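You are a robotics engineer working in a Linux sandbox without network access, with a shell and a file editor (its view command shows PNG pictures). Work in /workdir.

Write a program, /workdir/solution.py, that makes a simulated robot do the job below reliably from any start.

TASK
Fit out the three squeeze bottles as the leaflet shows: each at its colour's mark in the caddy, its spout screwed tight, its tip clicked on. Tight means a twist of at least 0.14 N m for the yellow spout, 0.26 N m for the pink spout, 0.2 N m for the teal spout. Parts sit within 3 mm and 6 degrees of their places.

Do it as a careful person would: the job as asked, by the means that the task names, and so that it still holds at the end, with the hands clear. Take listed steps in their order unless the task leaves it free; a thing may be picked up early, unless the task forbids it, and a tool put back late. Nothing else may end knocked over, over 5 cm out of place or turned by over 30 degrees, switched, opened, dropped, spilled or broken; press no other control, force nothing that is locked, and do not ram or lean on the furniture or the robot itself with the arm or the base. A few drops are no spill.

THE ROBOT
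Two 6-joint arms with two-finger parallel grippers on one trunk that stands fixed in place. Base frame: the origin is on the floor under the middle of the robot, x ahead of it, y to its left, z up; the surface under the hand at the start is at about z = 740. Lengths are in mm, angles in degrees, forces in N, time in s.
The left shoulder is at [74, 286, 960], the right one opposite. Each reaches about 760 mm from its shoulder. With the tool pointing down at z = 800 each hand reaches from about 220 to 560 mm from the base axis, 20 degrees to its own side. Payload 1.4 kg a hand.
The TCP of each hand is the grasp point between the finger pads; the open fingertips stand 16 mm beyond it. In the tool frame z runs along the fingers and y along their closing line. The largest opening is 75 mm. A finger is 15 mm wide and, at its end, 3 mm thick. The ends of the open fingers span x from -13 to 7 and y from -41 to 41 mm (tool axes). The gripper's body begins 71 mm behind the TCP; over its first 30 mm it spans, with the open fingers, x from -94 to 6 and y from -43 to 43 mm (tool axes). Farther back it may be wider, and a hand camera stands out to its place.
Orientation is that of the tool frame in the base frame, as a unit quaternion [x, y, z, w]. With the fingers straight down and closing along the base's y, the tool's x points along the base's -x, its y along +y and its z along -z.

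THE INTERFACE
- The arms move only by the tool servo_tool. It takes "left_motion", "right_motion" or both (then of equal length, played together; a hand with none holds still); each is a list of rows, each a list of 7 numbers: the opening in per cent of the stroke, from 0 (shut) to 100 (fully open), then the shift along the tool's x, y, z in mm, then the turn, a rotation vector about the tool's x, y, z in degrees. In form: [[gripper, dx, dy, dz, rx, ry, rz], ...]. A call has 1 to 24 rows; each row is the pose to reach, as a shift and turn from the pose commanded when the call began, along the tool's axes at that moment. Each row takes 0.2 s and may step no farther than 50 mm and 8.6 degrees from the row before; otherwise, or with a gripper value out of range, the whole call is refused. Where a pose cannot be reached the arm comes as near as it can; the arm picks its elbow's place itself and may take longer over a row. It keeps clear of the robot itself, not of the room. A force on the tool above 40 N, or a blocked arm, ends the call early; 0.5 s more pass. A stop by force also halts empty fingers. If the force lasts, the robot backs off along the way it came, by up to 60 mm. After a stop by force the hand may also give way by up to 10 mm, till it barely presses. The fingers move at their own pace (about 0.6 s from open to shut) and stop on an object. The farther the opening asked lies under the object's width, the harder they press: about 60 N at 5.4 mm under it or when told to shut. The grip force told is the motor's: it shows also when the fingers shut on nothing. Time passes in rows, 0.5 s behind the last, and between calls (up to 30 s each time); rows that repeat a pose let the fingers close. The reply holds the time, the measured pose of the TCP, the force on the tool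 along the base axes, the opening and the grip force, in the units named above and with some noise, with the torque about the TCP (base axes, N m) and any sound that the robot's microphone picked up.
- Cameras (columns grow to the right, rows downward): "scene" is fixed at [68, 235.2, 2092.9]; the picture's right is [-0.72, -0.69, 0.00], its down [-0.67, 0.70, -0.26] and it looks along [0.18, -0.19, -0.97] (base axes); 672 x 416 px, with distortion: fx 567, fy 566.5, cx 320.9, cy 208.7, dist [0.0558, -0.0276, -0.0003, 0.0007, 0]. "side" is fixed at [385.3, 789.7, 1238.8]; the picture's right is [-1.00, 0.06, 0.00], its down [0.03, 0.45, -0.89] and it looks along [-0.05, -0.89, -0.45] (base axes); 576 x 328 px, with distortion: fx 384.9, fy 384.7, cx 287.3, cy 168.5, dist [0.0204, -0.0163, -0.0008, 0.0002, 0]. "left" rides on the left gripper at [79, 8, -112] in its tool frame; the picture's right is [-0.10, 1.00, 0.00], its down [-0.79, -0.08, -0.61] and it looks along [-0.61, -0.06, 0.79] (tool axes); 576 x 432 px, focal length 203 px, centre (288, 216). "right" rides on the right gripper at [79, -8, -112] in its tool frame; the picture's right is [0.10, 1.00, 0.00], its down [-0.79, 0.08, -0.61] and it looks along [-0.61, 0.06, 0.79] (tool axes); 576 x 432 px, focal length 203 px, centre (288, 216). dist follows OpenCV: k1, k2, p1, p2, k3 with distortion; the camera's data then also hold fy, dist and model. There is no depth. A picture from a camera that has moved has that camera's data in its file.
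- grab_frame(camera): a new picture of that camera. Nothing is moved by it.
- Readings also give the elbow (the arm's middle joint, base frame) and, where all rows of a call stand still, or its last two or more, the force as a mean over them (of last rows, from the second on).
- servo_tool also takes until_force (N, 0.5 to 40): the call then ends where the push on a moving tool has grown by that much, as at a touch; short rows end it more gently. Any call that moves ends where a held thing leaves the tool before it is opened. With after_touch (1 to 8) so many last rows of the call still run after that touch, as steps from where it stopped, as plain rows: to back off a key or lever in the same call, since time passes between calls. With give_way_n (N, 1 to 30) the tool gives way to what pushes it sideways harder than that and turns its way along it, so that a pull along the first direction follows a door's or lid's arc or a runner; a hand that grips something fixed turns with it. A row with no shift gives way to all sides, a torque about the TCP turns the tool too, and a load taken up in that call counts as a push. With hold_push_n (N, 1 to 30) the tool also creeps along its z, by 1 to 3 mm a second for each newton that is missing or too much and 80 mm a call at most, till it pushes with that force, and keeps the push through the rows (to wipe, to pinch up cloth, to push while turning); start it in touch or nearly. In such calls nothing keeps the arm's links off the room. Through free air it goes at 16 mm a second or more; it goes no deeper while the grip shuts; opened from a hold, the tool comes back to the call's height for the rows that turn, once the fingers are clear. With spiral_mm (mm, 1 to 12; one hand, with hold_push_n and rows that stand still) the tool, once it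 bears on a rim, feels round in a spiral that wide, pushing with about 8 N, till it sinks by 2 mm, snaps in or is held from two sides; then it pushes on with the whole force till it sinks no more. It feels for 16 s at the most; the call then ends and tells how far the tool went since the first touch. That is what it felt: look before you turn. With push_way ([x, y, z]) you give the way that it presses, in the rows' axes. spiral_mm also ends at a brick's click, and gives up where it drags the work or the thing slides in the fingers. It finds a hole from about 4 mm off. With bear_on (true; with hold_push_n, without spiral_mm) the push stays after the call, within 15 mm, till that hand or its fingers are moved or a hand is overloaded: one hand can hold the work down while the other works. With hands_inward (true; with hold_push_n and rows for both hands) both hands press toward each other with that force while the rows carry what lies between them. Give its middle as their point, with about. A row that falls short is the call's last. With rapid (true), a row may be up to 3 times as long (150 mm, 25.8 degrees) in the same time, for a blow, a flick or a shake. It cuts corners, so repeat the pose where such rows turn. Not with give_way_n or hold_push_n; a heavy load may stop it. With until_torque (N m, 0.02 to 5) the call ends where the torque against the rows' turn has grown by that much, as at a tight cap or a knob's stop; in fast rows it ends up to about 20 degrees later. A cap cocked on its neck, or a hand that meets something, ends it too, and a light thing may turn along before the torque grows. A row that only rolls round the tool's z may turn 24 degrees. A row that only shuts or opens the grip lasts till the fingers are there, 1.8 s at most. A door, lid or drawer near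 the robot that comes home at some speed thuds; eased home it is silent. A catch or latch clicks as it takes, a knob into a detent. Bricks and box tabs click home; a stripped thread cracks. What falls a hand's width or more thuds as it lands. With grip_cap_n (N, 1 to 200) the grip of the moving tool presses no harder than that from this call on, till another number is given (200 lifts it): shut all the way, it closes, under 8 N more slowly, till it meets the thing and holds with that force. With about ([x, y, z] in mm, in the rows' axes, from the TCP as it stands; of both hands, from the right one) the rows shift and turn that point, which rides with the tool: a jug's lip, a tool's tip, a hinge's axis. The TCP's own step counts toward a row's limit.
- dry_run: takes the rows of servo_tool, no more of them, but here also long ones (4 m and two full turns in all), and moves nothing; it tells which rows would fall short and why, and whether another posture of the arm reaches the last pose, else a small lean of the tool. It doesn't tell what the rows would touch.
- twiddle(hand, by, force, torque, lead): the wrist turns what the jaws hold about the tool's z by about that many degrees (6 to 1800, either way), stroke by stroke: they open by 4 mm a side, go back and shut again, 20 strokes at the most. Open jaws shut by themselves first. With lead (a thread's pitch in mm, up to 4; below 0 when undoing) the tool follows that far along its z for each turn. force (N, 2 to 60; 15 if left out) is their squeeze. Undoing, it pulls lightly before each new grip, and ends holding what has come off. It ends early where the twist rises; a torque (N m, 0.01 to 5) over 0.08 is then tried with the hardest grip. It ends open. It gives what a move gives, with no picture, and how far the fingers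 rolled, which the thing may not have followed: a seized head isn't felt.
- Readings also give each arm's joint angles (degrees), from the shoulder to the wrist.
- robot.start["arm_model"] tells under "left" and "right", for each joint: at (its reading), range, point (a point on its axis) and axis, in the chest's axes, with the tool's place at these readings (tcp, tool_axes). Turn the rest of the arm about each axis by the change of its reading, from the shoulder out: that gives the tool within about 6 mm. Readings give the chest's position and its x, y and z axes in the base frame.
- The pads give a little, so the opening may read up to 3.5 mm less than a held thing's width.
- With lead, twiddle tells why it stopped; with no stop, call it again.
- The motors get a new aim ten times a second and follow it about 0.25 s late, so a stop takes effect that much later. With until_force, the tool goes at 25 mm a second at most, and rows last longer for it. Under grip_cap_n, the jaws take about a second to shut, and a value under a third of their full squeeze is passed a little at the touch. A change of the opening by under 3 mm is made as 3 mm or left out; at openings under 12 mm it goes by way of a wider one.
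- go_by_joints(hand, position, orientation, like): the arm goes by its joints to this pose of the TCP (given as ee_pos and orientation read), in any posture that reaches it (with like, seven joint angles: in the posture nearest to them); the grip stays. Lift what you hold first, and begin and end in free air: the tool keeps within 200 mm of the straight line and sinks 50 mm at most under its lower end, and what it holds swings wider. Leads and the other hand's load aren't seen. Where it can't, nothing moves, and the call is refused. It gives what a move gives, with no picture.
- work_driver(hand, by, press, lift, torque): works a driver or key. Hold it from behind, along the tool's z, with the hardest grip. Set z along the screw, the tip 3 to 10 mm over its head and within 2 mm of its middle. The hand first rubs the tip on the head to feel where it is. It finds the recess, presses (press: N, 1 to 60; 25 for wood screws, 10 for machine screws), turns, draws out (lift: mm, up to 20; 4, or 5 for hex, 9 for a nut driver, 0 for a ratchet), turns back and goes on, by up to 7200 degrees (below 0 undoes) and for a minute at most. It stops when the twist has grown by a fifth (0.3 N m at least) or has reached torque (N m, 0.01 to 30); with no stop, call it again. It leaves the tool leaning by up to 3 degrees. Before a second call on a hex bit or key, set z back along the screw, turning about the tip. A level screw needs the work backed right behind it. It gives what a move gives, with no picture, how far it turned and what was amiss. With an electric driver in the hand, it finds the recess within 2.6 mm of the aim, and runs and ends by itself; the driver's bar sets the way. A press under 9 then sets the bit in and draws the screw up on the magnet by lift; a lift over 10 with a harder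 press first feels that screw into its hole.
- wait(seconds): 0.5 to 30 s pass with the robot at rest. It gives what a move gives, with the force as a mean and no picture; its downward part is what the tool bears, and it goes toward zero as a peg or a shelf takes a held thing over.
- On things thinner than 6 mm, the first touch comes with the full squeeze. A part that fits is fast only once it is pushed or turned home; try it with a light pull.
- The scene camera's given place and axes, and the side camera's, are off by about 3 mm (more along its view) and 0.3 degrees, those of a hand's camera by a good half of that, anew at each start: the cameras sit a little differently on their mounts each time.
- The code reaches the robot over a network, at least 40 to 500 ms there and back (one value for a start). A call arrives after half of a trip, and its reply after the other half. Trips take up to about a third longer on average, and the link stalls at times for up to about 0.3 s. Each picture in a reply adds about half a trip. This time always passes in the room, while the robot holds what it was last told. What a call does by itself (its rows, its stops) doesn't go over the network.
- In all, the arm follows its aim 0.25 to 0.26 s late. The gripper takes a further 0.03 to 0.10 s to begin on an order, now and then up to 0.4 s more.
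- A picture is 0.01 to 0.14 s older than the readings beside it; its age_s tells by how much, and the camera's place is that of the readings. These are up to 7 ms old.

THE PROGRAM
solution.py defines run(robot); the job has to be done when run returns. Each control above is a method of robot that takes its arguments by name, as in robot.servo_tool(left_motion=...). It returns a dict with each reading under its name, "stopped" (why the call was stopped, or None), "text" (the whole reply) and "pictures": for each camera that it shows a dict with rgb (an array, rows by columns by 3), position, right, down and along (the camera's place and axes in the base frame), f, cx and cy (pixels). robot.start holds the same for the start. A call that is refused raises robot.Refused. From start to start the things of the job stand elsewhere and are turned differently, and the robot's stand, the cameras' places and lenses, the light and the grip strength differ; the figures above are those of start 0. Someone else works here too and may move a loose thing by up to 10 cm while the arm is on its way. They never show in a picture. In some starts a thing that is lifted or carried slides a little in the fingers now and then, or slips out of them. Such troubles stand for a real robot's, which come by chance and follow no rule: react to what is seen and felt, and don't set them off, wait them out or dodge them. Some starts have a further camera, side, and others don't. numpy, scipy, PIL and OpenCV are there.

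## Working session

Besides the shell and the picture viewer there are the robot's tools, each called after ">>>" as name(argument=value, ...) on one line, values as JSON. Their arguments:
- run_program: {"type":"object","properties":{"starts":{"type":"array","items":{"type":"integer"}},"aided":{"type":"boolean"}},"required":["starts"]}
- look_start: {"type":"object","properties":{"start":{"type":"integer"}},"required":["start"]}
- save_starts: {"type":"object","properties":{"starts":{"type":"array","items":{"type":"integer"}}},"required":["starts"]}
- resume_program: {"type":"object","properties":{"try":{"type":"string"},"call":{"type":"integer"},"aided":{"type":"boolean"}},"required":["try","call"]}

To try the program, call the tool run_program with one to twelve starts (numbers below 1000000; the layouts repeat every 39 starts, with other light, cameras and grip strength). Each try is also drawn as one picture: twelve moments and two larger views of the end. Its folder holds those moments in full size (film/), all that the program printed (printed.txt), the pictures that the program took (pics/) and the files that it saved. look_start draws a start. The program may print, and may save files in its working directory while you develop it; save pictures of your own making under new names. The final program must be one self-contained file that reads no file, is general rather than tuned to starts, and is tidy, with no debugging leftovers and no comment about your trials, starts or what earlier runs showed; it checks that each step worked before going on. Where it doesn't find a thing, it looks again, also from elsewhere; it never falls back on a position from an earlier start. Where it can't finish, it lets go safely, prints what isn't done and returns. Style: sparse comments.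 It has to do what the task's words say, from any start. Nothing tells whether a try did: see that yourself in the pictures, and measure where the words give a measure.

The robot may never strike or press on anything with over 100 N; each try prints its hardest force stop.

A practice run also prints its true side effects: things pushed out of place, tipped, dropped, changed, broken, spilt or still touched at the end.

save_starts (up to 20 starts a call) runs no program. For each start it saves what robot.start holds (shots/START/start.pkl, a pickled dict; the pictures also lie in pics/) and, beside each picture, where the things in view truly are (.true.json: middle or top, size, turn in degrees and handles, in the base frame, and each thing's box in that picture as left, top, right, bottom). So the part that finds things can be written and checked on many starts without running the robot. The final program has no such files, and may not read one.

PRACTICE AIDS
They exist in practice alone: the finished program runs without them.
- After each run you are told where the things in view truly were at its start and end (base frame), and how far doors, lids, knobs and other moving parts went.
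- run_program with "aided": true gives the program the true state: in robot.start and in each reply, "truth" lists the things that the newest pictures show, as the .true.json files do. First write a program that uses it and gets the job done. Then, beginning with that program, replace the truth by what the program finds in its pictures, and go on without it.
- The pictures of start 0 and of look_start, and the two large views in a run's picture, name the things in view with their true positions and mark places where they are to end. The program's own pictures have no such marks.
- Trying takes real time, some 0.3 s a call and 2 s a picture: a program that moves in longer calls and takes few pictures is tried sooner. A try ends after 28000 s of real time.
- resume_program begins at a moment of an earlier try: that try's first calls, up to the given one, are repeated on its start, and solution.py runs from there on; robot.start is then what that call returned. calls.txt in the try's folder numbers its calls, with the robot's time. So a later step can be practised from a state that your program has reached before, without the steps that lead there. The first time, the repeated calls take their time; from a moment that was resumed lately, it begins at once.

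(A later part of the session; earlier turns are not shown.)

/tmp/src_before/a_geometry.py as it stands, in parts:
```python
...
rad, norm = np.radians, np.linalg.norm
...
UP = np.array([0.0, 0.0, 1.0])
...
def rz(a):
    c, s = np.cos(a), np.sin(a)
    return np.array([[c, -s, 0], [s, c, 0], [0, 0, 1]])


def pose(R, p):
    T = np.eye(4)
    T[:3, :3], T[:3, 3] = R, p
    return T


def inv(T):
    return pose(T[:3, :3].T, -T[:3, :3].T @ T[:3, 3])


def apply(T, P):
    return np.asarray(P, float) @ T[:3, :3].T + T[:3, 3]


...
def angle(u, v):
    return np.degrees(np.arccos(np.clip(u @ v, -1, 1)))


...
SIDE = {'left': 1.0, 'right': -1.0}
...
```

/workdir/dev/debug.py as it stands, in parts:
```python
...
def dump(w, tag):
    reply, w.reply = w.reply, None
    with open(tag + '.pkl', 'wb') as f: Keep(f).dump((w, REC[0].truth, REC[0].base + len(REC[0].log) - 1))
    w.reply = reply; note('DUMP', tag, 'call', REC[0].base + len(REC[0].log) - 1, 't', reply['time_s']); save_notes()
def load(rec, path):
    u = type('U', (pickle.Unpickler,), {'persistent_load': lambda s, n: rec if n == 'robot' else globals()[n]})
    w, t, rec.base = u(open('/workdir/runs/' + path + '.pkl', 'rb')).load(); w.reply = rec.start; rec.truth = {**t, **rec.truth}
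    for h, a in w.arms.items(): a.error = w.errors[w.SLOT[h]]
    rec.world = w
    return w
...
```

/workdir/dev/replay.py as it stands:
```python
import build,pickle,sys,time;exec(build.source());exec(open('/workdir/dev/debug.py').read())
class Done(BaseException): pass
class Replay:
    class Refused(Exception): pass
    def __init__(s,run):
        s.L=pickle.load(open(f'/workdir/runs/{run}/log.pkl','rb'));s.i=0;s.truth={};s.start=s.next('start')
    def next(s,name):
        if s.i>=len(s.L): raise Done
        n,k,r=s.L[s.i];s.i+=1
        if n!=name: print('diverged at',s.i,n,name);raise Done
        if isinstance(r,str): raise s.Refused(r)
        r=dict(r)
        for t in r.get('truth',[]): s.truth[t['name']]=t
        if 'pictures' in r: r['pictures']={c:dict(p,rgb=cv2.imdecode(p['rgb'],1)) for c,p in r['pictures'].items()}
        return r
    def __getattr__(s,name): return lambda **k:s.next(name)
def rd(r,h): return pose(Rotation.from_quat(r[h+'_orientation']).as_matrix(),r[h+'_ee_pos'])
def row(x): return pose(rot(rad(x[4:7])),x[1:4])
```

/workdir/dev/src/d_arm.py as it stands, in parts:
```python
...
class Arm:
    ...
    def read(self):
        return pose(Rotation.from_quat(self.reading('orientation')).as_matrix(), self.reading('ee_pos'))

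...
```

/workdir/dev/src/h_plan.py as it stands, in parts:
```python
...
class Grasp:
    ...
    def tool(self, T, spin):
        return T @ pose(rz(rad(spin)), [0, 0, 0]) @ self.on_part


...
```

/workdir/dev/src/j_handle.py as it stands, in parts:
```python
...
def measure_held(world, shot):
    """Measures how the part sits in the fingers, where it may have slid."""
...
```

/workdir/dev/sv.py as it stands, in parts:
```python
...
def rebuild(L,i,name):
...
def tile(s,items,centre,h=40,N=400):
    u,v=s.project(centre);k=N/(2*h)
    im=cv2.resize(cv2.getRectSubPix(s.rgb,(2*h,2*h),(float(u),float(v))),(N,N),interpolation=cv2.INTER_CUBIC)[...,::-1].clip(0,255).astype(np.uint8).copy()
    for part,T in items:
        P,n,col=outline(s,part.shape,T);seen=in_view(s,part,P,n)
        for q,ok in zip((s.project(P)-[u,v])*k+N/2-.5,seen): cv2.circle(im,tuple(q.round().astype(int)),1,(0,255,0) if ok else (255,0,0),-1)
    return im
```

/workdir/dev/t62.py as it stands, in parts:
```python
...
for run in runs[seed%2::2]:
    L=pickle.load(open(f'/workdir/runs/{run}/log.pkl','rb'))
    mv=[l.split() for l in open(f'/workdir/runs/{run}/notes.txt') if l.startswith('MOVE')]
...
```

View /workdir/v1.png

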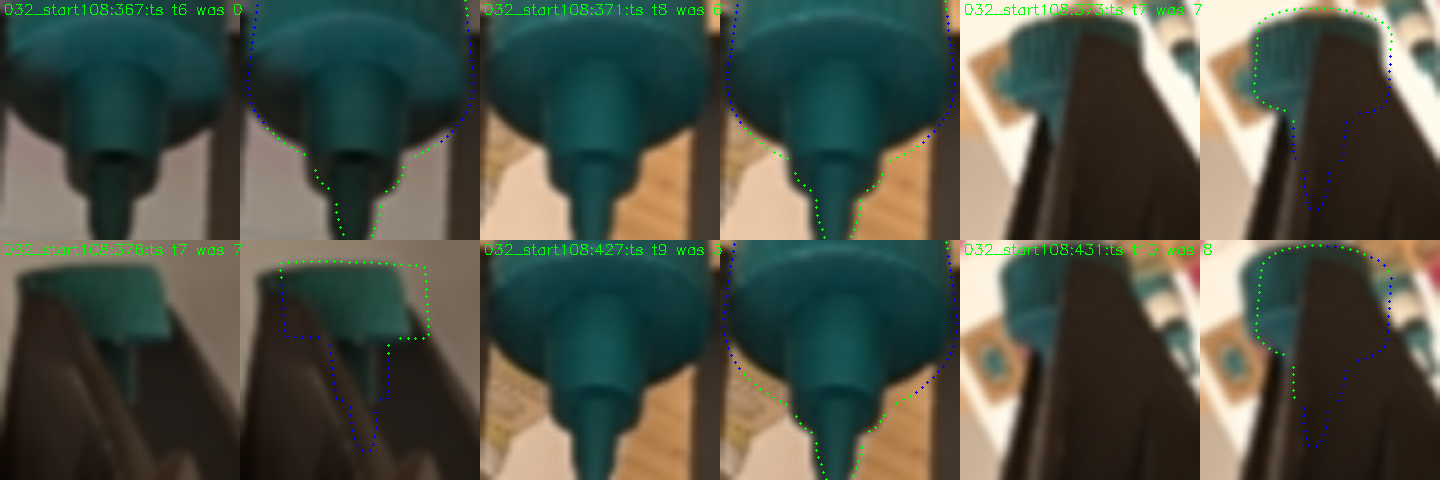

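```bash
cd /workdir/dev && cat > t68.py <<'EOF'
from sv import *
import glob
out=[]
for d in sorted(glob.glob('/workdir/runs/02[789]_start*')+glob.glob('/workdir/runs/03[2-9]_start*')):
    L=pickle.load(open(d+'/log.pkl','rb'));tr={};first={}
    for i,(n,k,r) in enumerate(L):
        if isinstance(r,str): continue
        tr.update({t['name']:t for t in r.get('truth',[])})
        if n!='grab_frame' or '_state' not in r: continue
        st=r['_state'];h=k['camera']
        if h not in SIDE or not 27<r[h+'_gripper_width']<33 or r[h+'_gripper_force']<20: 
            if h in SIDE: first[h]=0
            continue
        for name,T in st['parts'].items():
            if 'spout' in name and norm(apply(T,UP*10)-apply(st['tools'][h],[0,0,10]))<8 and name in [t['name'] for t in r.get('truth',[])]:
                T0=L[i-1][2]['_state']['parts'].get(name) if not isinstance(L[i-1][2],str) else None
                if T0 is None: continue
                G=inv(st['tools'][h])@T
                out.append((d.split('/')[-1],i,name,first.get(h,0),-np.degrees(np.arctan2(G[0,2],-G[2,2])),apply(G,UP*10)[2],angle(T0[:3,2],UP),angle(T[:3,2],UP),tr[name]['tilt']))
                first[h]=first.get(h,0)+1
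pickle.dump(out,open('t68.pkl','wb'))
EOF
python t68.py; python - <<'EOF'
import pickle,numpy as np
o=pickle.load(open('/workdir/dev/t68.pkl','rb'))
for col in 'yellow','pink','teal':
  for top in 1,0:
    for f in 1,0:
      r=[x for x in o if col in x[2] and (abs(x[4])<35)==top and (x[3]==0)==f]
      if not r: continue
      b=np.array([x[6]-x[8] for x in r]);a=np.array([x[7]-x[8] for x in r])
      q=lambda e:np.percentile(abs(e),[50,80,95,100]).round(1)
      print(col,'top' if top else 'side','first' if f else 'later',len(r),'before',q(b),'after',q(a))
EOF
```

```text
Traceback (most recent call last):
  File "/workdir/dev/t68.py", line 11, in <module>
    if h not in SIDE or not 27<r[h+'_gripper_width']<33 or r[h+'_gripper_force']<20:
                               ~^^^^^^^^^^^^^^^^^^^^
KeyError: 'left_gripper_width'
Traceback (most recent call last):
  File "<stdin>", line 2, in <module>
FileNotFoundError: [Errno 2] No such file or directory: '/workdir/dev/t68.pkl'
```

```bash
cd /workdir/dev && sed -i "s/        if n!='grab_frame' or/        if 'left_gripper_width' in r: R=r\n        if n!='grab_frame' or/; s/27<r\[h/27<R[h/; s/33 or r\[h/33 or R[h/" t68.py && python t68.py; cat > t69.py <<'EOF'
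import pickle,numpy as np
o=pickle.load(open('/workdir/dev/t68.pkl','rb'))
for col in 'yellow','pink','teal':
  for top in 1,0:
    for f in 1,0:
      r=[x for x in o if col in x[2] and (abs(x[4])<35)==top and (x[3]==0)==f]
      if not r: continue
      b=np.array([x[6]-x[8] for x in r]);a=np.array([x[7]-x[8] for x in r])
      q=lambda e:np.percentile(abs(e),[50,80,95,100]).round(1)
      print(col,'top' if top else 'side','first' if f else 'later',len(r),'before',q(b),'after',q(a))
EOF
python t69.py
```

```text
yellow top first 14 before [0.4 0.8 1.1 1.1] after [0.7 0.8 1.1 1.4]
yellow top later 33 before [0.4 0.8 1.5 1.9] after [0.4 1.  1.6 3.5]
yellow side first 64 before [0.4 0.9 1.8 2.8] after [0.8 1.5 2.  4.6]
yellow side later 144 before [0.7 1.2 2.  8.1] after [ 0.7  1.4  2.9 16. ]
pink top first 17 before [0.4 0.5 1.3 1.5] after [0.6 1.3 2.5 4.4]
pink top later 38 before [ 0.5  0.8  1.6 63.3] after [ 0.5  0.9  3.8 15. ]
pink side first 53 before [0.4 0.9 2.2 3. ] after [0.6 1.5 2.  3. ]
pink side later 104 before [ 0.6  1.1  1.9 35.2] after [ 0.7  1.6  4.5 37.8]
teal top first 18 before [ 0.4  0.6  4.2 22.4] after [ 1.2  5.7 24.4 36.2]
teal top later 78 before [ 2.3  6.7 32.4 73.6] after [ 3.   7.8 33.2 45.7]
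teal side first 54 before [0.3 1.  1.5 2.6] after [ 1.1  1.9  2.9 11. ]
teal side later 133 before [ 1.   2.2 13.  54.2] after [ 1.   2.8 13.5 63.4]
```

```bash
cd /workdir/dev && python - <<'EOF'
import pickle,numpy as np
o=pickle.load(open('/workdir/dev/t68.pkl','rb'))
last=None
for x in o:
    if abs(x[7]-x[8])>4 and abs(x[7]-x[6])>2.5: print(x[0],x[1],x[2],x[3],'lean %.0f z %.1f before %.1f after %.1f true %d'%x[4:])
EOF
cat sv.py
```

```text
027_start11 423 pink spout 2 lean -41 z 8.6 before 1.1 after 38.8 true 1
027_start11 438 pink spout 4 lean 18 z 6.4 before 4.7 after 53.0 true 68
027_start11 558 yellow spout 0 lean -115 z 9.0 before 118.3 after 114.4 true 119
027_start11 649 teal spout 0 lean -27 z 8.7 before 90.3 after 53.8 true 90
027_start12 190 pink spout 0 lean 12 z 12.2 before 0.4 after 4.4 true 0
027_start12 280 teal spout 0 lean 103 z 9.2 before 89.7 after 85.0 true 90
027_start13 241 pink spout 3 lean -49 z 5.0 before 0.3 after 15.0 true 1
027_start13 360 teal spout 5 lean -44 z 3.6 before 0.8 after 18.3 true 2
027_start15 351 teal spout 2 lean -44 z 5.3 before 0.7 after 16.8 true 2
027_start15 376 teal spout 5 lean -48 z 7.7 before 14.3 after 11.4 true 26
027_start15 405 teal spout 7 lean -26 z 5.6 before 0.7 after 33.6 true 3
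027_start15 421 teal spout 10 lean -75 z 6.5 before 24.8 after 68.4 true 79
027_start2 316 yellow spout 1 lean -49 z 6.7 before 10.6 after 19.6 true 9
027_start21 38 yellow spout 1 lean -52 z 7.8 before 10.1 after 27.0 true 11
027_start21 388 teal spout 1 lean 60 z 7.4 before 13.1 after 7.5 true 14
027_start24 71 teal spout 0 lean -46 z 12.5 before 90.5 after 81.0 true 92
027_start24 389 teal spout 2 lean -24 z 11.7 before 1.2 after 47.7 true 2
027_start24 392 teal spout 3 lean -42 z 9.0 before 47.9 after 65.4 true 2
027_start24 408 teal spout 5 lean 11 z 7.8 before 6.4 after 46.8 true 80
027_start25 253 pink spout 2 lean -48 z 8.6 before 0.1 after 14.6 true 1
027_start25 332 teal spout 1 lean 69 z 6.4 before 23.1 after 17.1 true 26
027_start3 306 teal spout 1 lean 74 z 8.2 before 26.9 after 21.3 true 27
027_start3 349 teal spout 0 lean 11 z 12.0 before 0.1 after 4.6 true 0
027_start31 273 pink spout 2 lean -20 z 7.6 before 0.6 after 11.9 true 0
028_start11 585 pink spout 1 lean 63 z 8.4 before 25.6 after 22.2 true 27
028_start4 39 yellow spout 1 lean -52 z 8.2 before 11.3 after 16.3 true 12
028_start4 439 teal spout 2 lean -5 z 7.4 before 0.6 after 4.8 true 0
029_start62 626 teal spout 0 lean 4 z 12.0 before 0.4 after 4.2 true 0
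029_start68 385 teal spout 1 lean -71 z 7.5 before 15.8 after 21.4 true 16
032_start108 367 teal spout 0 lean 10 z 12.1 before 0.2 after 5.6 true 0
032_start108 427 teal spout 8 lean 6 z 7.7 before 3.3 after 8.6 true 2
032_start108 492 teal spout 16 lean 4 z 8.4 before 13.8 after 10.9 true 3
032_start108 508 teal spout 19 lean 0 z 6.4 before 10.2 after 16.2 true 6
032_start110 315 teal spout 1 lean 71 z 8.3 before 23.7 after 17.7 true 25
032_start110 360 teal spout 0 lean 10 z 13.2 before 0.5 after 5.8 true 0
032_start116 382 teal spout 0 lean 15 z 13.2 before 1.0 after 9.2 true 0
032_start81 263 pink spout 2 lean -58 z 6.4 before 0.5 after 7.3 true 1
"""helpers to rebuild shots from a log"""
from replay import *
def rebuild(L,i,name):
    c=L[i][1]['camera'];p=L[i][2]['pictures'][c];s=Shot(dict(p,rgb=cv2.imdecode(p['rgb'],1)));st=L[i][2]['_state'];s.T=st['shot']
    parts={n:Part(n.split()[0],globals()[n.split()[1].upper()]) for n in st['parts']}
    for n,q in parts.items(): q.T=st['parts'][n]
    s.solids=[(q,q.T) for q in parts.values()]; o='left' if c=='right' else 'right'
    s.cover([apply(st['tools'][c],P) for P in hand_pieces(L[i][2].get(c+'_gripper_width') or width(L,i,c))],2)
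    low,high=hand_boxes(width(L,i,o)); s.boxes=[('hand',st['tools'][o]@np.diag([1,sd,1,1]),low-1,high+1) for sd in (1,-1)]
    s.boxes.append(('caddy',st['places']['caddy'],-CADDY_HALF[None],CADDY_HALF[None]))
    return s,parts,st
def width(L,i,h):
    while isinstance(L[i][2],str) or h+'_gripper_width' not in L[i][2]: i-=1
    return L[i][2][h+'_gripper_width']
def tile(s,items,centre,h=40,N=400):
    u,v=s.project(centre);k=N/(2*h)
    im=cv2.resize(cv2.getRectSubPix(s.rgb,(2*h,2*h),(float(u),float(v))),(N,N),interpolation=cv2.INTER_CUBIC)[...,::-1].clip(0,255).astype(np.uint8).copy()
    for part,T in items:
        P,n,col=outline(s,part.shape,T);seen=in_view(s,part,P,n)
        for q,ok in zip((s.project(P)-[u,v])*k+N/2-.5,seen): cv2.circle(im,tuple(q.round().astype(int)),1,(0,255,0) if ok else (255,0,0),-1)
    return im
```

```bash
cd /workdir/dev && cat > t70.py <<'EOF'
from sv import *
ims=[]
for a in sys.argv[1:]:
    run,i,name=a.split(':');i=int(i);L=pickle.load(open(f'/workdir/runs/{run}/log.pkl','rb'))
    name={'y':'yellow','p':'pink','t':'teal'}[name[0]]+' '+{'t':'tip','s':'spout','b':'bottle'}[name[1]]
    s,parts,st=rebuild(L,i,name);p=parts[name];T0=L[i-1][2]['_state']['parts'][name];h=L[i][1]['camera']
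    T0=st['tools'][h]@inv(L[i-1][2]['_state']['tools'][h])@T0
    s.rgb=s.rgb*1.6
    im=np.hstack([tile(s,[(p,T0)],p.middle,44,352),tile(s,[(p,p.T)],p.middle,44,352)])
    cv2.putText(im,f'{a} was {angle(T0[:3,2],UP):.0f} t{p.tilt:.0f}',(3,14),0,.5,(0,255,0));ims.append(im)
while len(ims)%2: ims.append(0*ims[0])
cv2.imwrite('/workdir/v1.png',np.vstack([np.hstack(ims[i:i+2]) for i in range(0,len(ims),2)]))
EOF
python t70.py 032_start116:382:ts 032_start110:360:ts 029_start62:626:ts 032_start108:367:ts; grep -n "SPOUT = \|class Shape" -A16 src/b_shapes.py | head -70
```

```text
19:class Shape:
20-    """A solid of revolution, as convex sections of (height, radius), with the tilts at which it can rest."""
21-
22-    def __init__(self, name, sections, rests, coloured=None):
23-        self.name, self.rests = name, rests
24-        self.sections = [np.array(s, float) for s in sections]
25-        self.length = self.sections[-1][-1, 0]
26-        self.radius = self.sections[0][:, 1].max()
27-        self.span = np.hypot(self.length / 2, self.radius)
28-        self.rings = [self.surface(s, 40) for s in self.sections]
29-        self.coloured = [self.surface(s, 16) for s in coloured or sections]
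30-        heights = [np.linspace(s[0, 0], s[-1, 0], int(np.ptp(s[:, 0]) / 9) + 2) for s in self.sections]
31-        self.cloud = np.vstack([self.surface(zip(h, np.interp(h, *s.T)), 16) for h, s in zip(heights, self.sections)])
32-
33-    @staticmethod
34-    def surface(profile, n):
35-        return np.vstack([circle(n) * r + UP * h for h, r in profile])
--
49:SPOUT = Shape('spout', [[(0, 15.8), (15, 15.9), (15.9, 15.3)], [(15.9, 6.7), (30, 5.8)], [(30, 2.8), (37, 2.8), (42, 1.5)]], (0, 90, 118))
50-TIP = Shape('tip', [[(0, 6.2), (17, 6.2), (18.9, 4.5)]], (0, 90, 180))
51-
52-
53-class Caddy:
54-    """The caddy's shape about its middle."""
55-
56-    name = 'caddy'
57-    cloud = box_points(-CADDY_HALF, CADDY_HALF, 16)
58-
59-    @staticmethod
60-    def distance(P):
61-        radial = np.hypot(np.minimum(np.abs(P[:, 0]), np.abs(np.abs(P[:, 0]) - HOLES['teal'])), P[:, 1])
62-        hollow = np.minimum(HOLE_RADIUS - radial, P[:, 2] - CADDY_HALF[2] + HOLE_DEPTH)
63-        return np.maximum(box_distance(P, np.eye(4), CADDY_HALF), hollow)
64-
65-
```

View /workdir/v1.png

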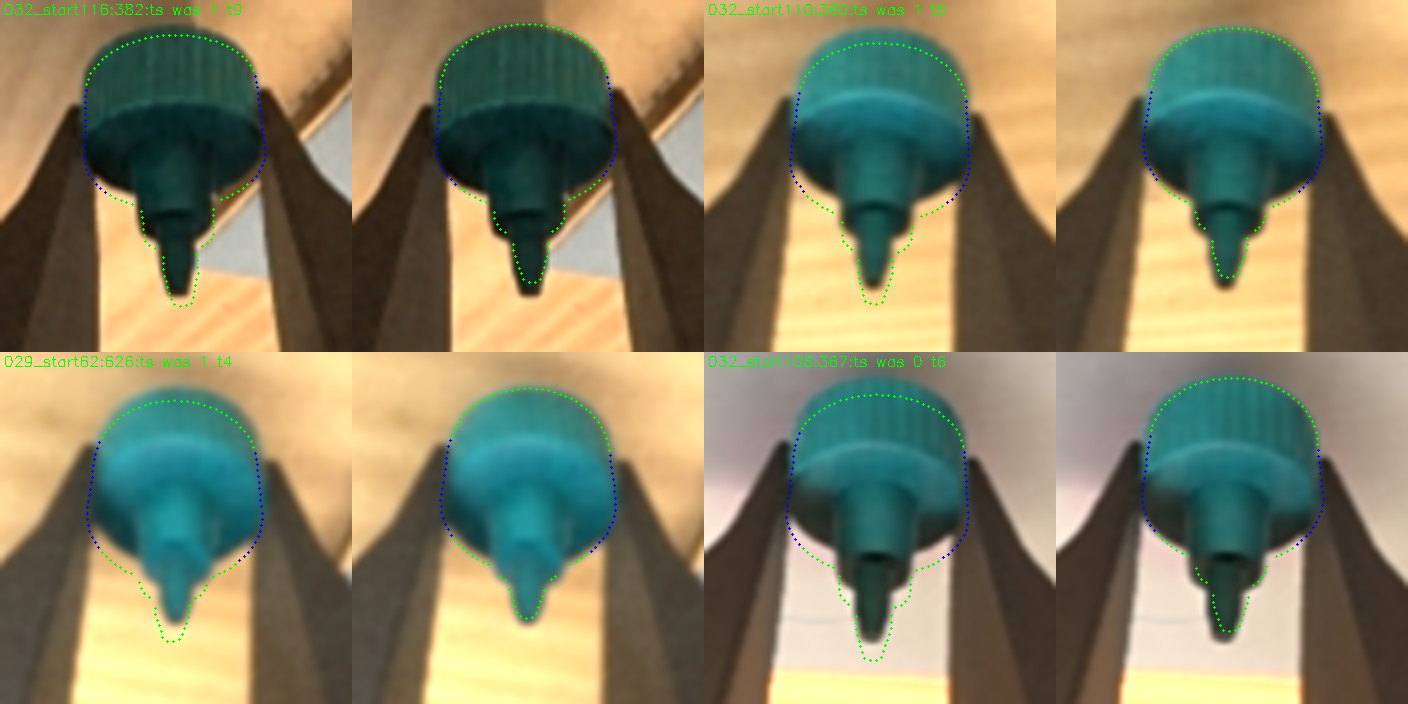

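```bash
cd /workdir/dev && cat replay.py | head -20; cat src/e_world.py
```

```text
import build,pickle,sys,time;exec(build.source());exec(open('/workdir/dev/debug.py').read())
class Done(BaseException): pass
class Replay:
    class Refused(Exception): pass
    def __init__(s,run):
        s.L=pickle.load(open(f'/workdir/runs/{run}/log.pkl','rb'));s.i=0;s.truth={};s.start=s.next('start')
    def next(s,name):
        if s.i>=len(s.L): raise Done
        n,k,r=s.L[s.i];s.i+=1
        if n!=name: print('diverged at',s.i,n,name);raise Done
        if isinstance(r,str): raise s.Refused(r)
        r=dict(r)
        for t in r.get('truth',[]): s.truth[t['name']]=t
        if 'pictures' in r: r['pictures']={c:dict(p,rgb=cv2.imdecode(p['rgb'],1)) for c,p in r['pictures'].items()}
        return r
    def __getattr__(s,name): return lambda **k:s.next(name)
def rd(r,h): return pose(Rotation.from_quat(r[h+'_orientation']).as_matrix(),r[h+'_ee_pos'])
def row(x): return pose(rot(rad(x[4:7])),x[1:4])


# ---------------------------------------------------------------- where things are

def mosaic(shots, z, measure, step=4.0):
    """The pictures' mean view from above of the plane at height z, with the place of each cell."""
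    P = grid(np.arange(100, 860, step), np.arange(-640, 640, step), [z]).reshape(int(760 / step), -1, 3)
    total, count = np.zeros(P.shape[:2], np.float32), np.zeros(P.shape[:2], np.float32)
    for shot in shots:
        uv = shot.project(P)
        weight = shot.in_clear(uv) * (local(shot.T, P)[..., 2] > 50) * (300 / norm(P - shot.eye, axis=2)) ** 4
        total += measure(shot.sample(uv)) * weight
        count += weight
    return total / np.maximum(count, 1e-6), count > 0.005, P


def best_match(image, P, template, yaws, allowed=True):
    """Slides a template, a function of its own x and y, over a mosaic; gives the best score and pose."""
    step = P[1, 0, 0] - P[0, 0, 0]
    span = np.arange(-85, 86) * step
    cells = grid(span, span, [0])
    best = -np.inf, None
    for yaw in yaws:
        kernel = template(*(cells @ rz(rad(yaw)))[:, :2].T).reshape(len(span), -1).astype(np.float32)
        score = np.where(allowed, cv2.filter2D(image.astype(np.float32), -1, kernel, borderType=cv2.BORDER_CONSTANT), -np.inf)
        at = np.unravel_index(score.argmax(), score.shape)
        if score[at] > best[0]:
            best = score[at], pose(rz(rad(yaw)), P[at])
    return best


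def contrast(inside, outside):
    return inside / inside.sum() - outside / outside.sum()


def board_template(x, y):
    beyond = np.maximum(np.abs(x) - BOARD_HALF[0], np.abs(y) - BOARD_HALF[1])
    return contrast((beyond < 0) & (beyond > -35), (beyond > 0) & (beyond < 30))


def caddy_template(x, y):
    hole = np.min([np.hypot(x - h, y) for h in HOLES.values()], 0)
    return contrast((hole > HOLE_RADIUS + 2) & (hole < 35), hole < HOLE_RADIUS - 2)


def block_template(x, y):
    beyond = np.maximum(np.abs(x) - CADDY_HALF[0], np.abs(y) - CADDY_HALF[1])
    return contrast((beyond < 0) & (beyond > -12), (beyond > 12) & (beyond < 36))


def leaflet_template(x, y):
    beside = np.abs(x) - SHEET_HALF[0]
    return contrast((beside < 0) & (y > 0) & (y < 40), (beside < 30) & (y > -30) & (y < 30) & ((y < 0) | (beside > 8)))


def greyness(rgb):
    return rgb @ GREY / (rgb.sum(-1) + 20)


def landmarks():
    rim = circle(36)
    holes = [(rim * HOLE_RADIUS + [x, 0, CADDY_HALF[2]], cross(UP, rim), -rim) for x in HOLES.values()]
    top = polyline(rectangle(*CADDY_HALF), 4)
    return {'board': (polyline(rectangle(*BOARD_HALF - [1.6, 1.6, 0]), 5), GREY, 15.0),
            'caddy': ([np.vstack(k) for k in zip(top, *holes)], WOOD, 12.0)}


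class World:
    """What is known of the scene and of the arms' errors, kept up to date from the hand cameras' pictures."""

    LANDMARKS = landmarks()
    SLOT = {'left': slice(0, 23), 'right': slice(23, 46), 'board': slice(46, 52), 'caddy': slice(52, 58)}

    def __init__(self, robot):
        self.robot, self.reply = robot, robot.start
        self.errors = np.zeros(58)
        self.spread = np.diag(np.r_[ARM_SPREAD, ARM_SPREAD, np.full(12, 1e-4)] ** 2)
        self.arms = {hand: Arm(self, hand, self.errors[self.SLOT[hand]]) for hand in SIDE}
        self.places = {'board': None, 'caddy': None, 'leaflet': None}
        self.parts = {(colour, shape): Part(colour, shape) for shape in (BOTTLE, SPOUT, TIP) for colour in HOLES}
        self.reserved = np.zeros((0, 3))
        self.station, self.carried_to, self.marks_read = None, [], False
        for hand, arm in self.arms.items():
            shot = Shot(robot.start['pictures'][hand])
            shot.T = arm.given_camera = inv(arm.read()) @ shot.T
            arm.camera, arm.blank = calibrate_mount(shot, arm.width), shot
            shot.cover(hand_pieces(arm.width), 6)

    def call(self, name, **arguments):
        try:
            self.reply = getattr(self.robot, name)(**arguments)
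        except self.robot.Refused as refusal:
            raise Trouble(f'{name} was refused: {refusal}')
        for arm in self.arms.values():
            if arm.engaged and arm.engaged.shape is TIP and 'snap' in str(self.reply.get('heard')):
                arm.engaged.snapped = True
        self.update_parts()
        return self.reply

    def update_parts(self):
        for part in self.parts.values():
            if part.on_caddy is not None:
                part.T = self.places['caddy'] @ part.on_caddy
        for arm in self.arms.values():
            if arm.held:
                arm.held.T = arm.tool() @ arm.grasp

    def other(self, arm):
        return self.arms['left' if arm.hand == 'right' else 'right']

    def under(self, part):
        return self.parts[part.colour, BOTTLE if part.shape is SPOUT else SPOUT]

    def fitted(self):
        return [part for part in self.parts.values() if part.on_caddy is not None]

    def loose(self):
        return [part for part in self.parts.values() if part.T is not None and part.on_caddy is None]

    def fix(self, part, T):
        part.T, part.on_caddy = T, inv(self.places['caddy']) @ T

    def set_place(self, name, T, spread):
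        slot = self.SLOT[name]
        self.places[name] = T
        self.spread[slot, :] = self.spread[:, slot] = 0
        self.spread[slot, slot] = np.diag(np.maximum(spread, 1e-4) ** 2)

    def loosen(self, name, mm, degrees):
        slot = self.SLOT[name]
        self.spread[slot, slot] += np.diag(np.array([mm, mm, 0, 0, 0, rad(degrees)]) ** 2)

    def shift_caddy(self, shift):
        self.places['caddy'] = shifted(self.places['caddy'], shift)
        self.loosen('caddy', 4, 3)
        self.update_parts()

    def snap(self, arm):
        """A new picture of that hand's camera, placed by the arm's readings alone."""
        shot = Shot(self.robot.grab_frame(camera=arm.hand)['pictures'][arm.hand])
        a = ik(arm.hand, shot.T @ inv(arm.given_camera))
        shot.arm, shot.joints = arm, arm.joints if a is None else a - BACKLASH * arm.last_way
        shot.T = arm.tool(shot.joints) @ arm.camera
        other = self.other(arm)
        shot.cover([apply(arm.tool(shot.joints), P) for P in hand_pieces(arm.width)], 2)
        shot.cover([c + r * box_points((-0.8,) * 3, (0.8,) * 3, 2) for c, r in zip(*arm_balls(other.hand, other.joints))], 2)
        if not other.held:
            pieces = hand_pieces(other.width) + [other.camera[:3, 3] + box_points((-85, -14, -28), (20, 14, 4), 30)]
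            shot.cover([apply(other.tool(), P) for P in pieces], 4)
        self.note_solids(shot)
        return shot

    def note_solids(self, shot):
        """Tells a picture what may stand in its line of sight."""
        shot.solids = [(part, part.T) for part in self.parts.values() if part.T is not None]
        shot.boxes, other = [], self.other(shot.arm)
        if self.places['caddy'] is not None:
            shot.boxes.append(('caddy', self.places['caddy'], -CADDY_HALF[None], CADDY_HALF[None]))
        if other.held:
            low, high = hand_boxes(other.width)
            shot.boxes += [('hand', other.tool() @ np.diag([1, side, 1, 1]), low - 1, high + 1) for side in (1, -1)]

    def foresee(self, arm, T):
        """A picture without content, as the open hand would take it at the pose T."""
        shot = copy.copy(arm.blank)
        shot.arm, shot.T = arm, T @ arm.camera
        self.note_solids(shot)
        return shot

    def landmark_edges(self, shot, name, reach):
        """The points of a landmark near which the picture has an edge, with their normals and offsets."""
        (P, along, outward), weights, least = self.LANDMARKS[name]
        T = self.places[name]
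        P = apply(T, P)
        seen = shot.sees(P, but=(name,), rim=3)
        n = shot.normals(P[seen], along[seen] @ T[:3, :3].T, outward[seen] @ T[:3, :3].T)
        offset, ok = shot.edges(P[seen], n, weights, reach, least)
        shot.found[name] = (ok & (np.abs(offset) < 1.5)).sum(), seen.sum()
        return P[seen][ok], n[ok], offset[ok]

    def locate(self, shot, reach=None, names=('board', 'caddy')):
        """Refines the picture's place, the arm's errors and the landmarks' places by the landmarks' edges."""
        arm, slot = shot.arm, self.SLOT[shot.arm.hand]
        play = slice(slot.stop - 6, slot.stop)
        kept = 0.97 * np.exp(-np.degrees(np.abs(shot.joints - arm.seen_at).max()) / 12)
        arm.seen_at = shot.joints
        self.errors[play] *= kept
        self.spread[play, :] *= kept
        self.spread[:, play] *= kept
        self.spread[play, play] += np.diag(ARM_SPREAD[17:] ** 2) * (1 - kept ** 2)
        names = [name for name in names if self.places[name] is not None]
        errors, places = self.errors.copy(), dict(self.places)
        shot.T = arm.tool(shot.joints) @ arm.camera
        lever = np.zeros((6, 58))
        for i, nudge in enumerate(np.diag(ARM_SPREAD / 1000)):
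            T = arm.tool(shot.joints, arm.error + nudge) @ arm.camera
            lever[:, slot.start + i] = np.r_[T[:3, 3] - shot.eye, rotvec(T[:3, :3] @ shot.T[:3, :3].T)] / nudge[i]
        if reach is None:
            doubt = np.sqrt(np.diag(lever @ self.spread @ lever.T))
            reach = np.clip(2.5 * shot.f * (doubt[:3].max() / 250 + doubt[3:].max()), 5, 24)
        prior, change, shot.found = np.linalg.inv(self.spread), np.zeros(58), {}
        for reach in np.geomspace(reach, 2, 3 + int(reach / 6)):
            rows, offsets = [np.zeros((0, 58))], [[]]
            for name in names:
                P, n, offset = self.landmark_edges(shot, name, reach)
                g = shot.slope(P, n)
                J = -np.c_[g, cross(P - shot.eye, g)] @ lever
                J[:, self.SLOT[name]] = np.c_[g, cross(P - self.places[name][:3, 3], g)]
                rows.append(J)
                offsets.append(offset)
            J, offset, step = np.vstack(rows), np.concatenate(offsets), np.zeros(58)
            for scale in (reach, reach / 2, reach / 3, reach / 3):
                w = trust(J @ step - offset, scale) / max(reach / 4, 1.0) ** 2
                H = prior + J.T @ (J * w[:, None])
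                step = np.linalg.solve(H, J.T @ (w * offset) - prior @ change)
            change += step
            self.errors[:46] = errors[:46] + change[:46]
            for name in ('board', 'caddy'):
                if places[name] is not None:
                    self.places[name] = moved(places[name], change[self.SLOT[name]], places[name][:3, 3])
            shot.T = arm.tool(shot.joints) @ arm.camera
        self.spread = np.linalg.inv(H)
        self.update_parts()
        self.note_solids(shot)
        return shot

    def remember(self):
        return self.errors.copy(), self.spread.copy(), dict(self.places)

    def restore(self, memory):
        self.errors[:], self.spread, self.places = (each.copy() for each in memory)
        self.update_parts()

    def support(self, shot):
        """How far a picture bears out the caddy's outline and the colours of what stands in it."""
        found, seen = shot.found['caddy']
        _, probed, coloured = np.sum([(0, 0, 0)] + [showing(shot, part, part.T) for part in self.fitted()], 0)
        return (found + coloured / 2 + 10) / (seen + probed / 2 + 15)

    def follow_caddy(self, shot):
        """Tries whether the caddy has been pushed a little, and keeps the place that the picture bears out best."""
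        start = self.remember()
        best = max(self.support(shot) + 0.13, 0.45), start, shot.T, shot.found
        for shift in [*circle(6) * 7, *circle(9) * 15]:
            self.restore(start)
            self.shift_caddy(shift)
            self.note_solids(shot)
            self.locate(shot, reach=6)
            best = max(best, (self.support(shot), self.remember(), shot.T, shot.found), key=lambda option: option[0])
        _, memory, shot.T, shot.found = best
        self.restore(memory)
        self.note_solids(shot)
        if memory is not start: note('caddy followed', self.places['caddy'][:3, 3] - start[2]['caddy'][:3, 3], best[0])

    def look(self, arm, **options):
        """A new picture, placed by the landmarks in it."""
        before = self.remember()
        shot = self.locate(self.snap(arm), **options)
        if shot.found.get('caddy', (0, 0))[1] < 30 or unit(local(self.places['caddy'], shot.eye))[2] < 0.35:
            return shot
        if self.support(shot) < 0.62:
            self.follow_caddy(shot)
        found, seen = shot.found['caddy']
        if seen > 50 and found < (0.1 * seen if self.fitted() else 0.25 * seen - 6):
            note('belied', found, seen)
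            self.restore(before)
            raise Trouble('the caddy is not where it was')
        return shot

    def find_board(self, shots):
        grey, seen, P = mosaic(shots, BOARD_TOP, greyness)
        wood = np.percentile(grey[seen & (np.abs(P[..., 1]) < 450) & (P[..., 0] > 230) & (P[..., 0] < 600)], 20)
        score, T = best_match(np.clip((grey - wood) / -wood, 0, 1) * seen + 0.3 * ~seen, P, board_template,
                              range(-180, 0, 5), P[..., 0] > 280)
        self.set_place('board', shifted(T, -UP * BOARD_HALF[2]), np.array([20, 20, 0, 0, 0, rad(4)]))
        return score

    def find_leaflet(self, shots):
        blue, seen, P = mosaic(shots, TABLE, lambda rgb: np.log(rgb[..., 2] + 10))
        board = np.abs(local(self.places['board'], P))[..., :2] - BOARD_HALF[:2]
        seen &= board.max(2) > 6
        wood = np.percentile(blue[seen & (board.max(2) < 60)], 40)
        score, self.places['leaflet'] = best_match(np.clip(blue - wood, 0, 0.6) * seen + 0.15 * ~seen, P, leaflet_template,
                                                   range(-135, -44, 2), P[..., 0] > self.places['board'][0, 3] + 60)
        return score

    def find_caddy(self, shots):
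        """An empty caddy shows by its holes, a filled one as wood on the board."""
        measure, template = ((lambda rgb: -greyness(rgb), block_template) if self.fitted() else
                             (lambda rgb: np.log(rgb[..., 0] + 15), caddy_template))
        image, seen, P = mosaic(shots, BOARD_TOP + 2 * CADDY_HALF[2], measure)
        near = (np.abs(local(self.places['board'], P))[..., :2] < BOARD_HALF[:2] + 110).all(2)
        _, T = best_match(np.where(seen, image, np.median(image[seen])), P, template, range(-180, 0, 4), near)
        self.set_place('caddy', shifted(T, -UP * CADDY_HALF[2]), np.r_[[6.0] * 3, rad([5, 5, 4])])

    def read_marks(self, shots):
        """Turns the caddy's frame so that each colour's hole is at its mark; tells whether the marks leave no doubt."""
        votes = {}
        for turn in (0, np.pi):
            T = self.places['caddy'] @ pose(rz(turn), [0, 0, 0])
            seen = coloured = 0.0
            for shot in shots:
                slant = -(local(T, shot.eye)[1] + CADDY_HALF[1]) / norm(shot.eye - T[:3, 3])
                for colour in ('pink', 'teal') if slant > 0.15 else ():
                    P = apply(T, grid(HOLES[colour] + np.arange(-12, 13, 6), [-CADDY_HALF[1] - 0.5], [-4, 0, 4]))
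                    P = P[shot.sees(P, but=('caddy',))]
                    if len(P):
                        seen += slant * len(P)
                        coloured += slant * shot.sample(shot.project(P), shot.colour_mask(colour)).sum()
            votes[turn] = (coloured - 0.25 * seen) / (seen + 10)
        if votes[np.pi] > votes[0]:
            self.places['caddy'] = self.places['caddy'] @ pose(rz(np.pi), [0, 0, 0])
            self.update_parts()
        return abs(votes[0] - votes[np.pi]) > 0.08

    def level_caddy(self):
        """A caddy that is seen nearly flat on the board or the table stands exactly so."""
        T = self.places['caddy']
        foot = min((TABLE, BOARD_TOP), key=lambda z: abs(T[2, 3] - CADDY_HALF[2] - z))
        if angle(T[:3, 2], UP) < 2.0:
            T = pose(rz(np.arctan2(T[1, 0], T[0, 0])), [*T[:2, 3], foot + CADDY_HALF[2]])
            self.set_place('caddy', T, np.array([2, 2, 0, 0, 0, rad(1)]))

    def ground(self, P, but=()):
        """Each point's distance from everything but the parts and the arms."""
        d = box_distance(P, STAND, STAND_HALF)
        if 'floor' not in but:
            d = np.minimum(d, P[:, 2] - TABLE)
        if self.places['board'] is not None and 'floor' not in but:
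            d = np.minimum(d, box_distance(P + 50 * UP, self.places['board'], BOARD_HALF + 50 * UP))
        if self.places['leaflet'] is not None and 'leaflet' not in but:
            d = np.minimum(d, box_distance(P, self.places['leaflet'] @ SHEET, SHEET_HALF))
        if self.places['caddy'] is not None and 'caddy' not in but:
            d = np.minimum(d, Caddy.distance(local(self.places['caddy'], P)))
        return d

    def distance(self, P, but=()):
        """Each point's distance from everything but the arms; parts that are far off count as balls."""
        parts = [part for part in self.parts.values() if part.T is not None and part not in but]
        rough = distances(np.reshape([part.middle for part in parts], (-1, 3)), P)
        rough -= np.array([part.shape.span for part in parts])[:, None]
        for i in np.flatnonzero(rough.min(1) < 30):
            near = rough[i] < 30
            rough[i, near] = parts[i].shape.distance(local(parts[i].T, P[near]))
        return np.minimum(self.ground(P, but), rough.min(0, initial=np.inf))

    def gap(self, *given, **named):
        return self.gaps(*given, **named).min()

    def gaps(self, arm, a, but=(), opening=None, load=None, beside=None):
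        """The room around each point of an arm at the joint angles a; beside is the other arm's body."""
        own = hand_points(arm.hand, arm.width if opening is None else opening)
        raised = np.outer(own[:, 2] > 8, UP * FINGERTIP_ALLOWANCE)
        if load is not None:
            own, raised = np.concatenate([own, load]), np.concatenate([raised, 0 * load])
        balls, radii = (each[3:] for each in arm_balls(arm.hand, a))
        hand = apply(arm.tool(a), own) + raised
        P = np.concatenate([hand, balls])
        d = np.minimum(self.distance(P, but), box_distance(P, TRUNK, TRUNK_HALF))
        d = np.minimum(d, box_distance(P, SHOULDERS, SHOULDERS_HALF))
        if beside is not None:
            # The robot itself keeps its links apart by its readings, whatever their errors.
            as_read = np.concatenate([apply(fk(arm.hand, a), own), balls])
            d = np.minimum(d, (distances(beside.centres, as_read) - beside.radii[:, None]).min(0) - 8)
            Q = np.concatenate([local(beside.tool, hand), local(beside.tool_read, balls)])
            apart = norm(Q - [0, 0, -90], axis=1) - 135
            near = apart < 70
            if near.any():
                apart[near] = hand_distance(Q[near], beside.width) - 2
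            apart[len(hand):] -= 6
            d = np.minimum(d, apart)
        d[len(hand):] -= radii
        return d

    def floor(self, P):
        return np.where((np.abs(local(self.places['board'], P)[:, :2]) < BOARD_HALF[:2]).all(1), BOARD_TOP, TABLE)

    def resting(self, part, T0, mm=20.0, tilt=None):
        """What is expected of a loose part: it touches the ground, near T0, and has the given tilt if there is one."""
        middle = UP * part.shape.length / 2

        def prior(T):
            gap = self.ground(apply(T, part.shape.cloud), but=('leaflet',)).min()
            terms = [[gap / 0.3], (apply(T, middle) - apply(T0, middle)) / mm, (T[:3, 2] - T0[:3, 2]) / 0.3]
            if tilt is not None:
                terms.append(T[:2, 2] / 0.003 if tilt in (0, 180) else [(angle(T[:3, 2], UP) - tilt) / 0.5])
            return np.concatenate(terms)
        return prior

    def rest_tilt(self, part, T):
        """The tilt of a part that rests on level ground; None where it is propped on something."""
        tilt = min(part.shape.rests, key=lambda t: abs(t - angle(T[:3, 2], UP)))
        P = apply(T, part.shape.cloud)
        beside = self.distance(P, but=(part, 'floor')).min()
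        propped = np.ptp(self.floor(np.vstack([P + 3 * d for d in circle(4)]))) > 0 or beside < 4
        return None if propped and abs(tilt - angle(T[:3, 2], UP)) > 6 else tilt
```

```bash
cd /workdir/dev && cat > t71.py <<'EOF'
"""cache of held shots"""
from sv import *
import glob
out=[]
for d in sorted(glob.glob('/workdir/runs/02[89]_start*')+glob.glob('/workdir/runs/03[2-9]_start*')):
    L=pickle.load(open(d+'/log.pkl','rb'));tr={};first={};bd=next(t for t in L[0][2]['truth'] if t['name']=='bottle board')
    for i,(n,k,r) in enumerate(L):
        if isinstance(r,str): continue
        tr.update({t['name']:t for t in r.get('truth',[])})
        if 'left_gripper_width' in r: R=r
        if n!='grab_frame' or '_state' not in r or isinstance(L[i-1][2],str): continue
        st=r['_state'];h=k['camera']
        if h not in SIDE: continue
        wd=R[h+'_gripper_width']
        if not (27<wd<33 or 9<wd<13.5) or R[h+'_gripper_force']<15: first[h]=0;continue
        for name,T in st['parts'].items():
            if ('spout' if wd>20 else 'tip') in name and norm(apply(T,UP*10)-apply(st['tools'][h],[0,0,10]))<8 and name in [t['name'] for t in r.get('truth',[])]:
                s0=L[i-1][2]['_state'];T0=s0['parts'].get(name)
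                if T0 is None: continue
                B=st['places']['board'];G=pose(rz(rad(bd['yaw'])),bd['centre']);G=G if G[:3,0]@B[:3,0]>0 else G@pose(rz(np.pi),[0,0,0]);G=G@inv(B)
                out.append(dict(run=d.split('/')[-1],i=i,name=name,k=first.get(h,0),G0=inv(s0['tools'][h])@T0,L=[(L[j][0],L[j][1],{**{a:b for a,b in L[j][2].items() if a in('pictures','_state')},**{x+'_gripper_width':R[x+'_gripper_width'] for x in SIDE}}) for j in (i,)],true=tr[name],F=G,h=h))
                first[h]=first.get(h,0)+1
pickle.dump(out,open('/tmp/held.pkl','wb'));print(len(out))
EOF
python t71.py; cat > t72.py <<'EOF'
"""variants of measure_held: t72.py patchfile"""
from sv import *
import sv,replay,types
C=pickle.load(open('/tmp/held.pkl','rb'))
if len(sys.argv)>1: exec(open(sys.argv[1]).read(),replay.__dict__)
res=[]
for c in C:
    if c['k']>1: continue
    s,parts,st=rebuild(c['L'],0,c['name']);p=parts[c['name']];tool=st['tools'][c['h']]
    arm=types.SimpleNamespace(held=p,grasp=c['G0'],camera=inv(tool)@s.T,tool=lambda:tool,hand=c['h']);s.arm=arm
    T0=tool@c['G0'];p.T=T0;replay.measure_held(None,s)
    e=lambda T:(angle(T[:3,2],UP)-c['true']['tilt'],norm(apply(c['F']@T,UP*p.shape.length/2)-c['true']['centre']))
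    res.append((c['run'],c['i'],c['name'],abs(np.degrees(np.arctan2(c['G0'][0,2],-c['G0'][2,2])))<35,*e(T0),*e(p.T)))
pickle.dump(res,open('/tmp/res_%s.pkl'%(sys.argv[1:] or ['base'])[0],'wb'))
for sh in 'spout','tip':
  for col in 'yellow','pink','teal':
    for top in 1,0:
      r=np.array([x[4:] for x in res if x[2]==col+' '+sh and x[3]==top])
      q=lambda e:np.percentile(abs(e),[50,80,95,100]).round(1)
      if len(r)>5: print('%-6s %-5s %-4s %3d'%(col,sh,'top' if top else 'side',len(r)),*(['before',q(r[:,0]),q(r[:,1])] if len(sys.argv)<2 else []),'after',q(r[:,2]),q(r[:,3]))
EOF
time python t72.py
```

```text
1188
yellow spout top   18 before [0.5 0.7 1.1 1.1] [2.1 2.4 3.2 4. ] after [0.5 1.  1.8 3.4] [1.2 1.7 1.9 2. ]
yellow spout side  94 before [0.5 1.1 1.8 7.7] [3.2 4.4 6.  8. ] after [0.9 1.6 3.6 8. ] [2.4 3.8 5.5 7.8]
pink   spout top   24 before [0.5 0.8 1.5 1.6] [2.  2.7 4.2 4.2] after [0.6 1.3 2.8 4.2] [1.4 2.  3.9 4.2]
pink   spout side  80 before [0.5 1.2 2.1 3.2] [2.7 4.  6.9 8.7] after [0.8 1.5 2.9 6.5] [1.8 2.8 5.3 7.5]
teal   spout top   22 before [ 0.6  1.2  5.8 22.6] [ 2.5  4.3  9.4 10.5] after [ 2.4  6.6  9.4 14.8] [ 1.5  2.2  8.6 10.8]
teal   spout side  83 before [0.7 1.4 2.5 7.9] [ 3.2  5.4 10.8 12.9] after [1.3 2.8 5.4 9.1] [ 2.4  4.7 10.6 13.1]
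yellow tip   top   30 before [0.5 0.8 1.8 1.9] [2.9 3.7 6.1 7.1] after [0.7 1.3 1.9 2.1] [1.9 2.8 5.8 6.7]
yellow tip   side 102 before [ 1.1  2.   2.8 11.7] [2.8 4.3 6.4 9.9] after [ 1.2  2.   2.8 11.8] [ 2.3  3.6  5.6 10. ]
pink   tip   side 119 before [0.9 1.8 2.6 3.6] [2.9 4.2 5.5 7.9] after [1.  2.1 2.7 3.5] [2.4 3.3 4.7 6.5]
teal   tip   side 140 before [ 0.9  1.9  2.9 33.5] [3.3 4.7 6.  9.8] after [ 1.   1.8  3.  33.5] [ 2.7  4.   5.6 10.3]
real	0m25.661s
user	0m25.255s
sys	0m0.528s
```

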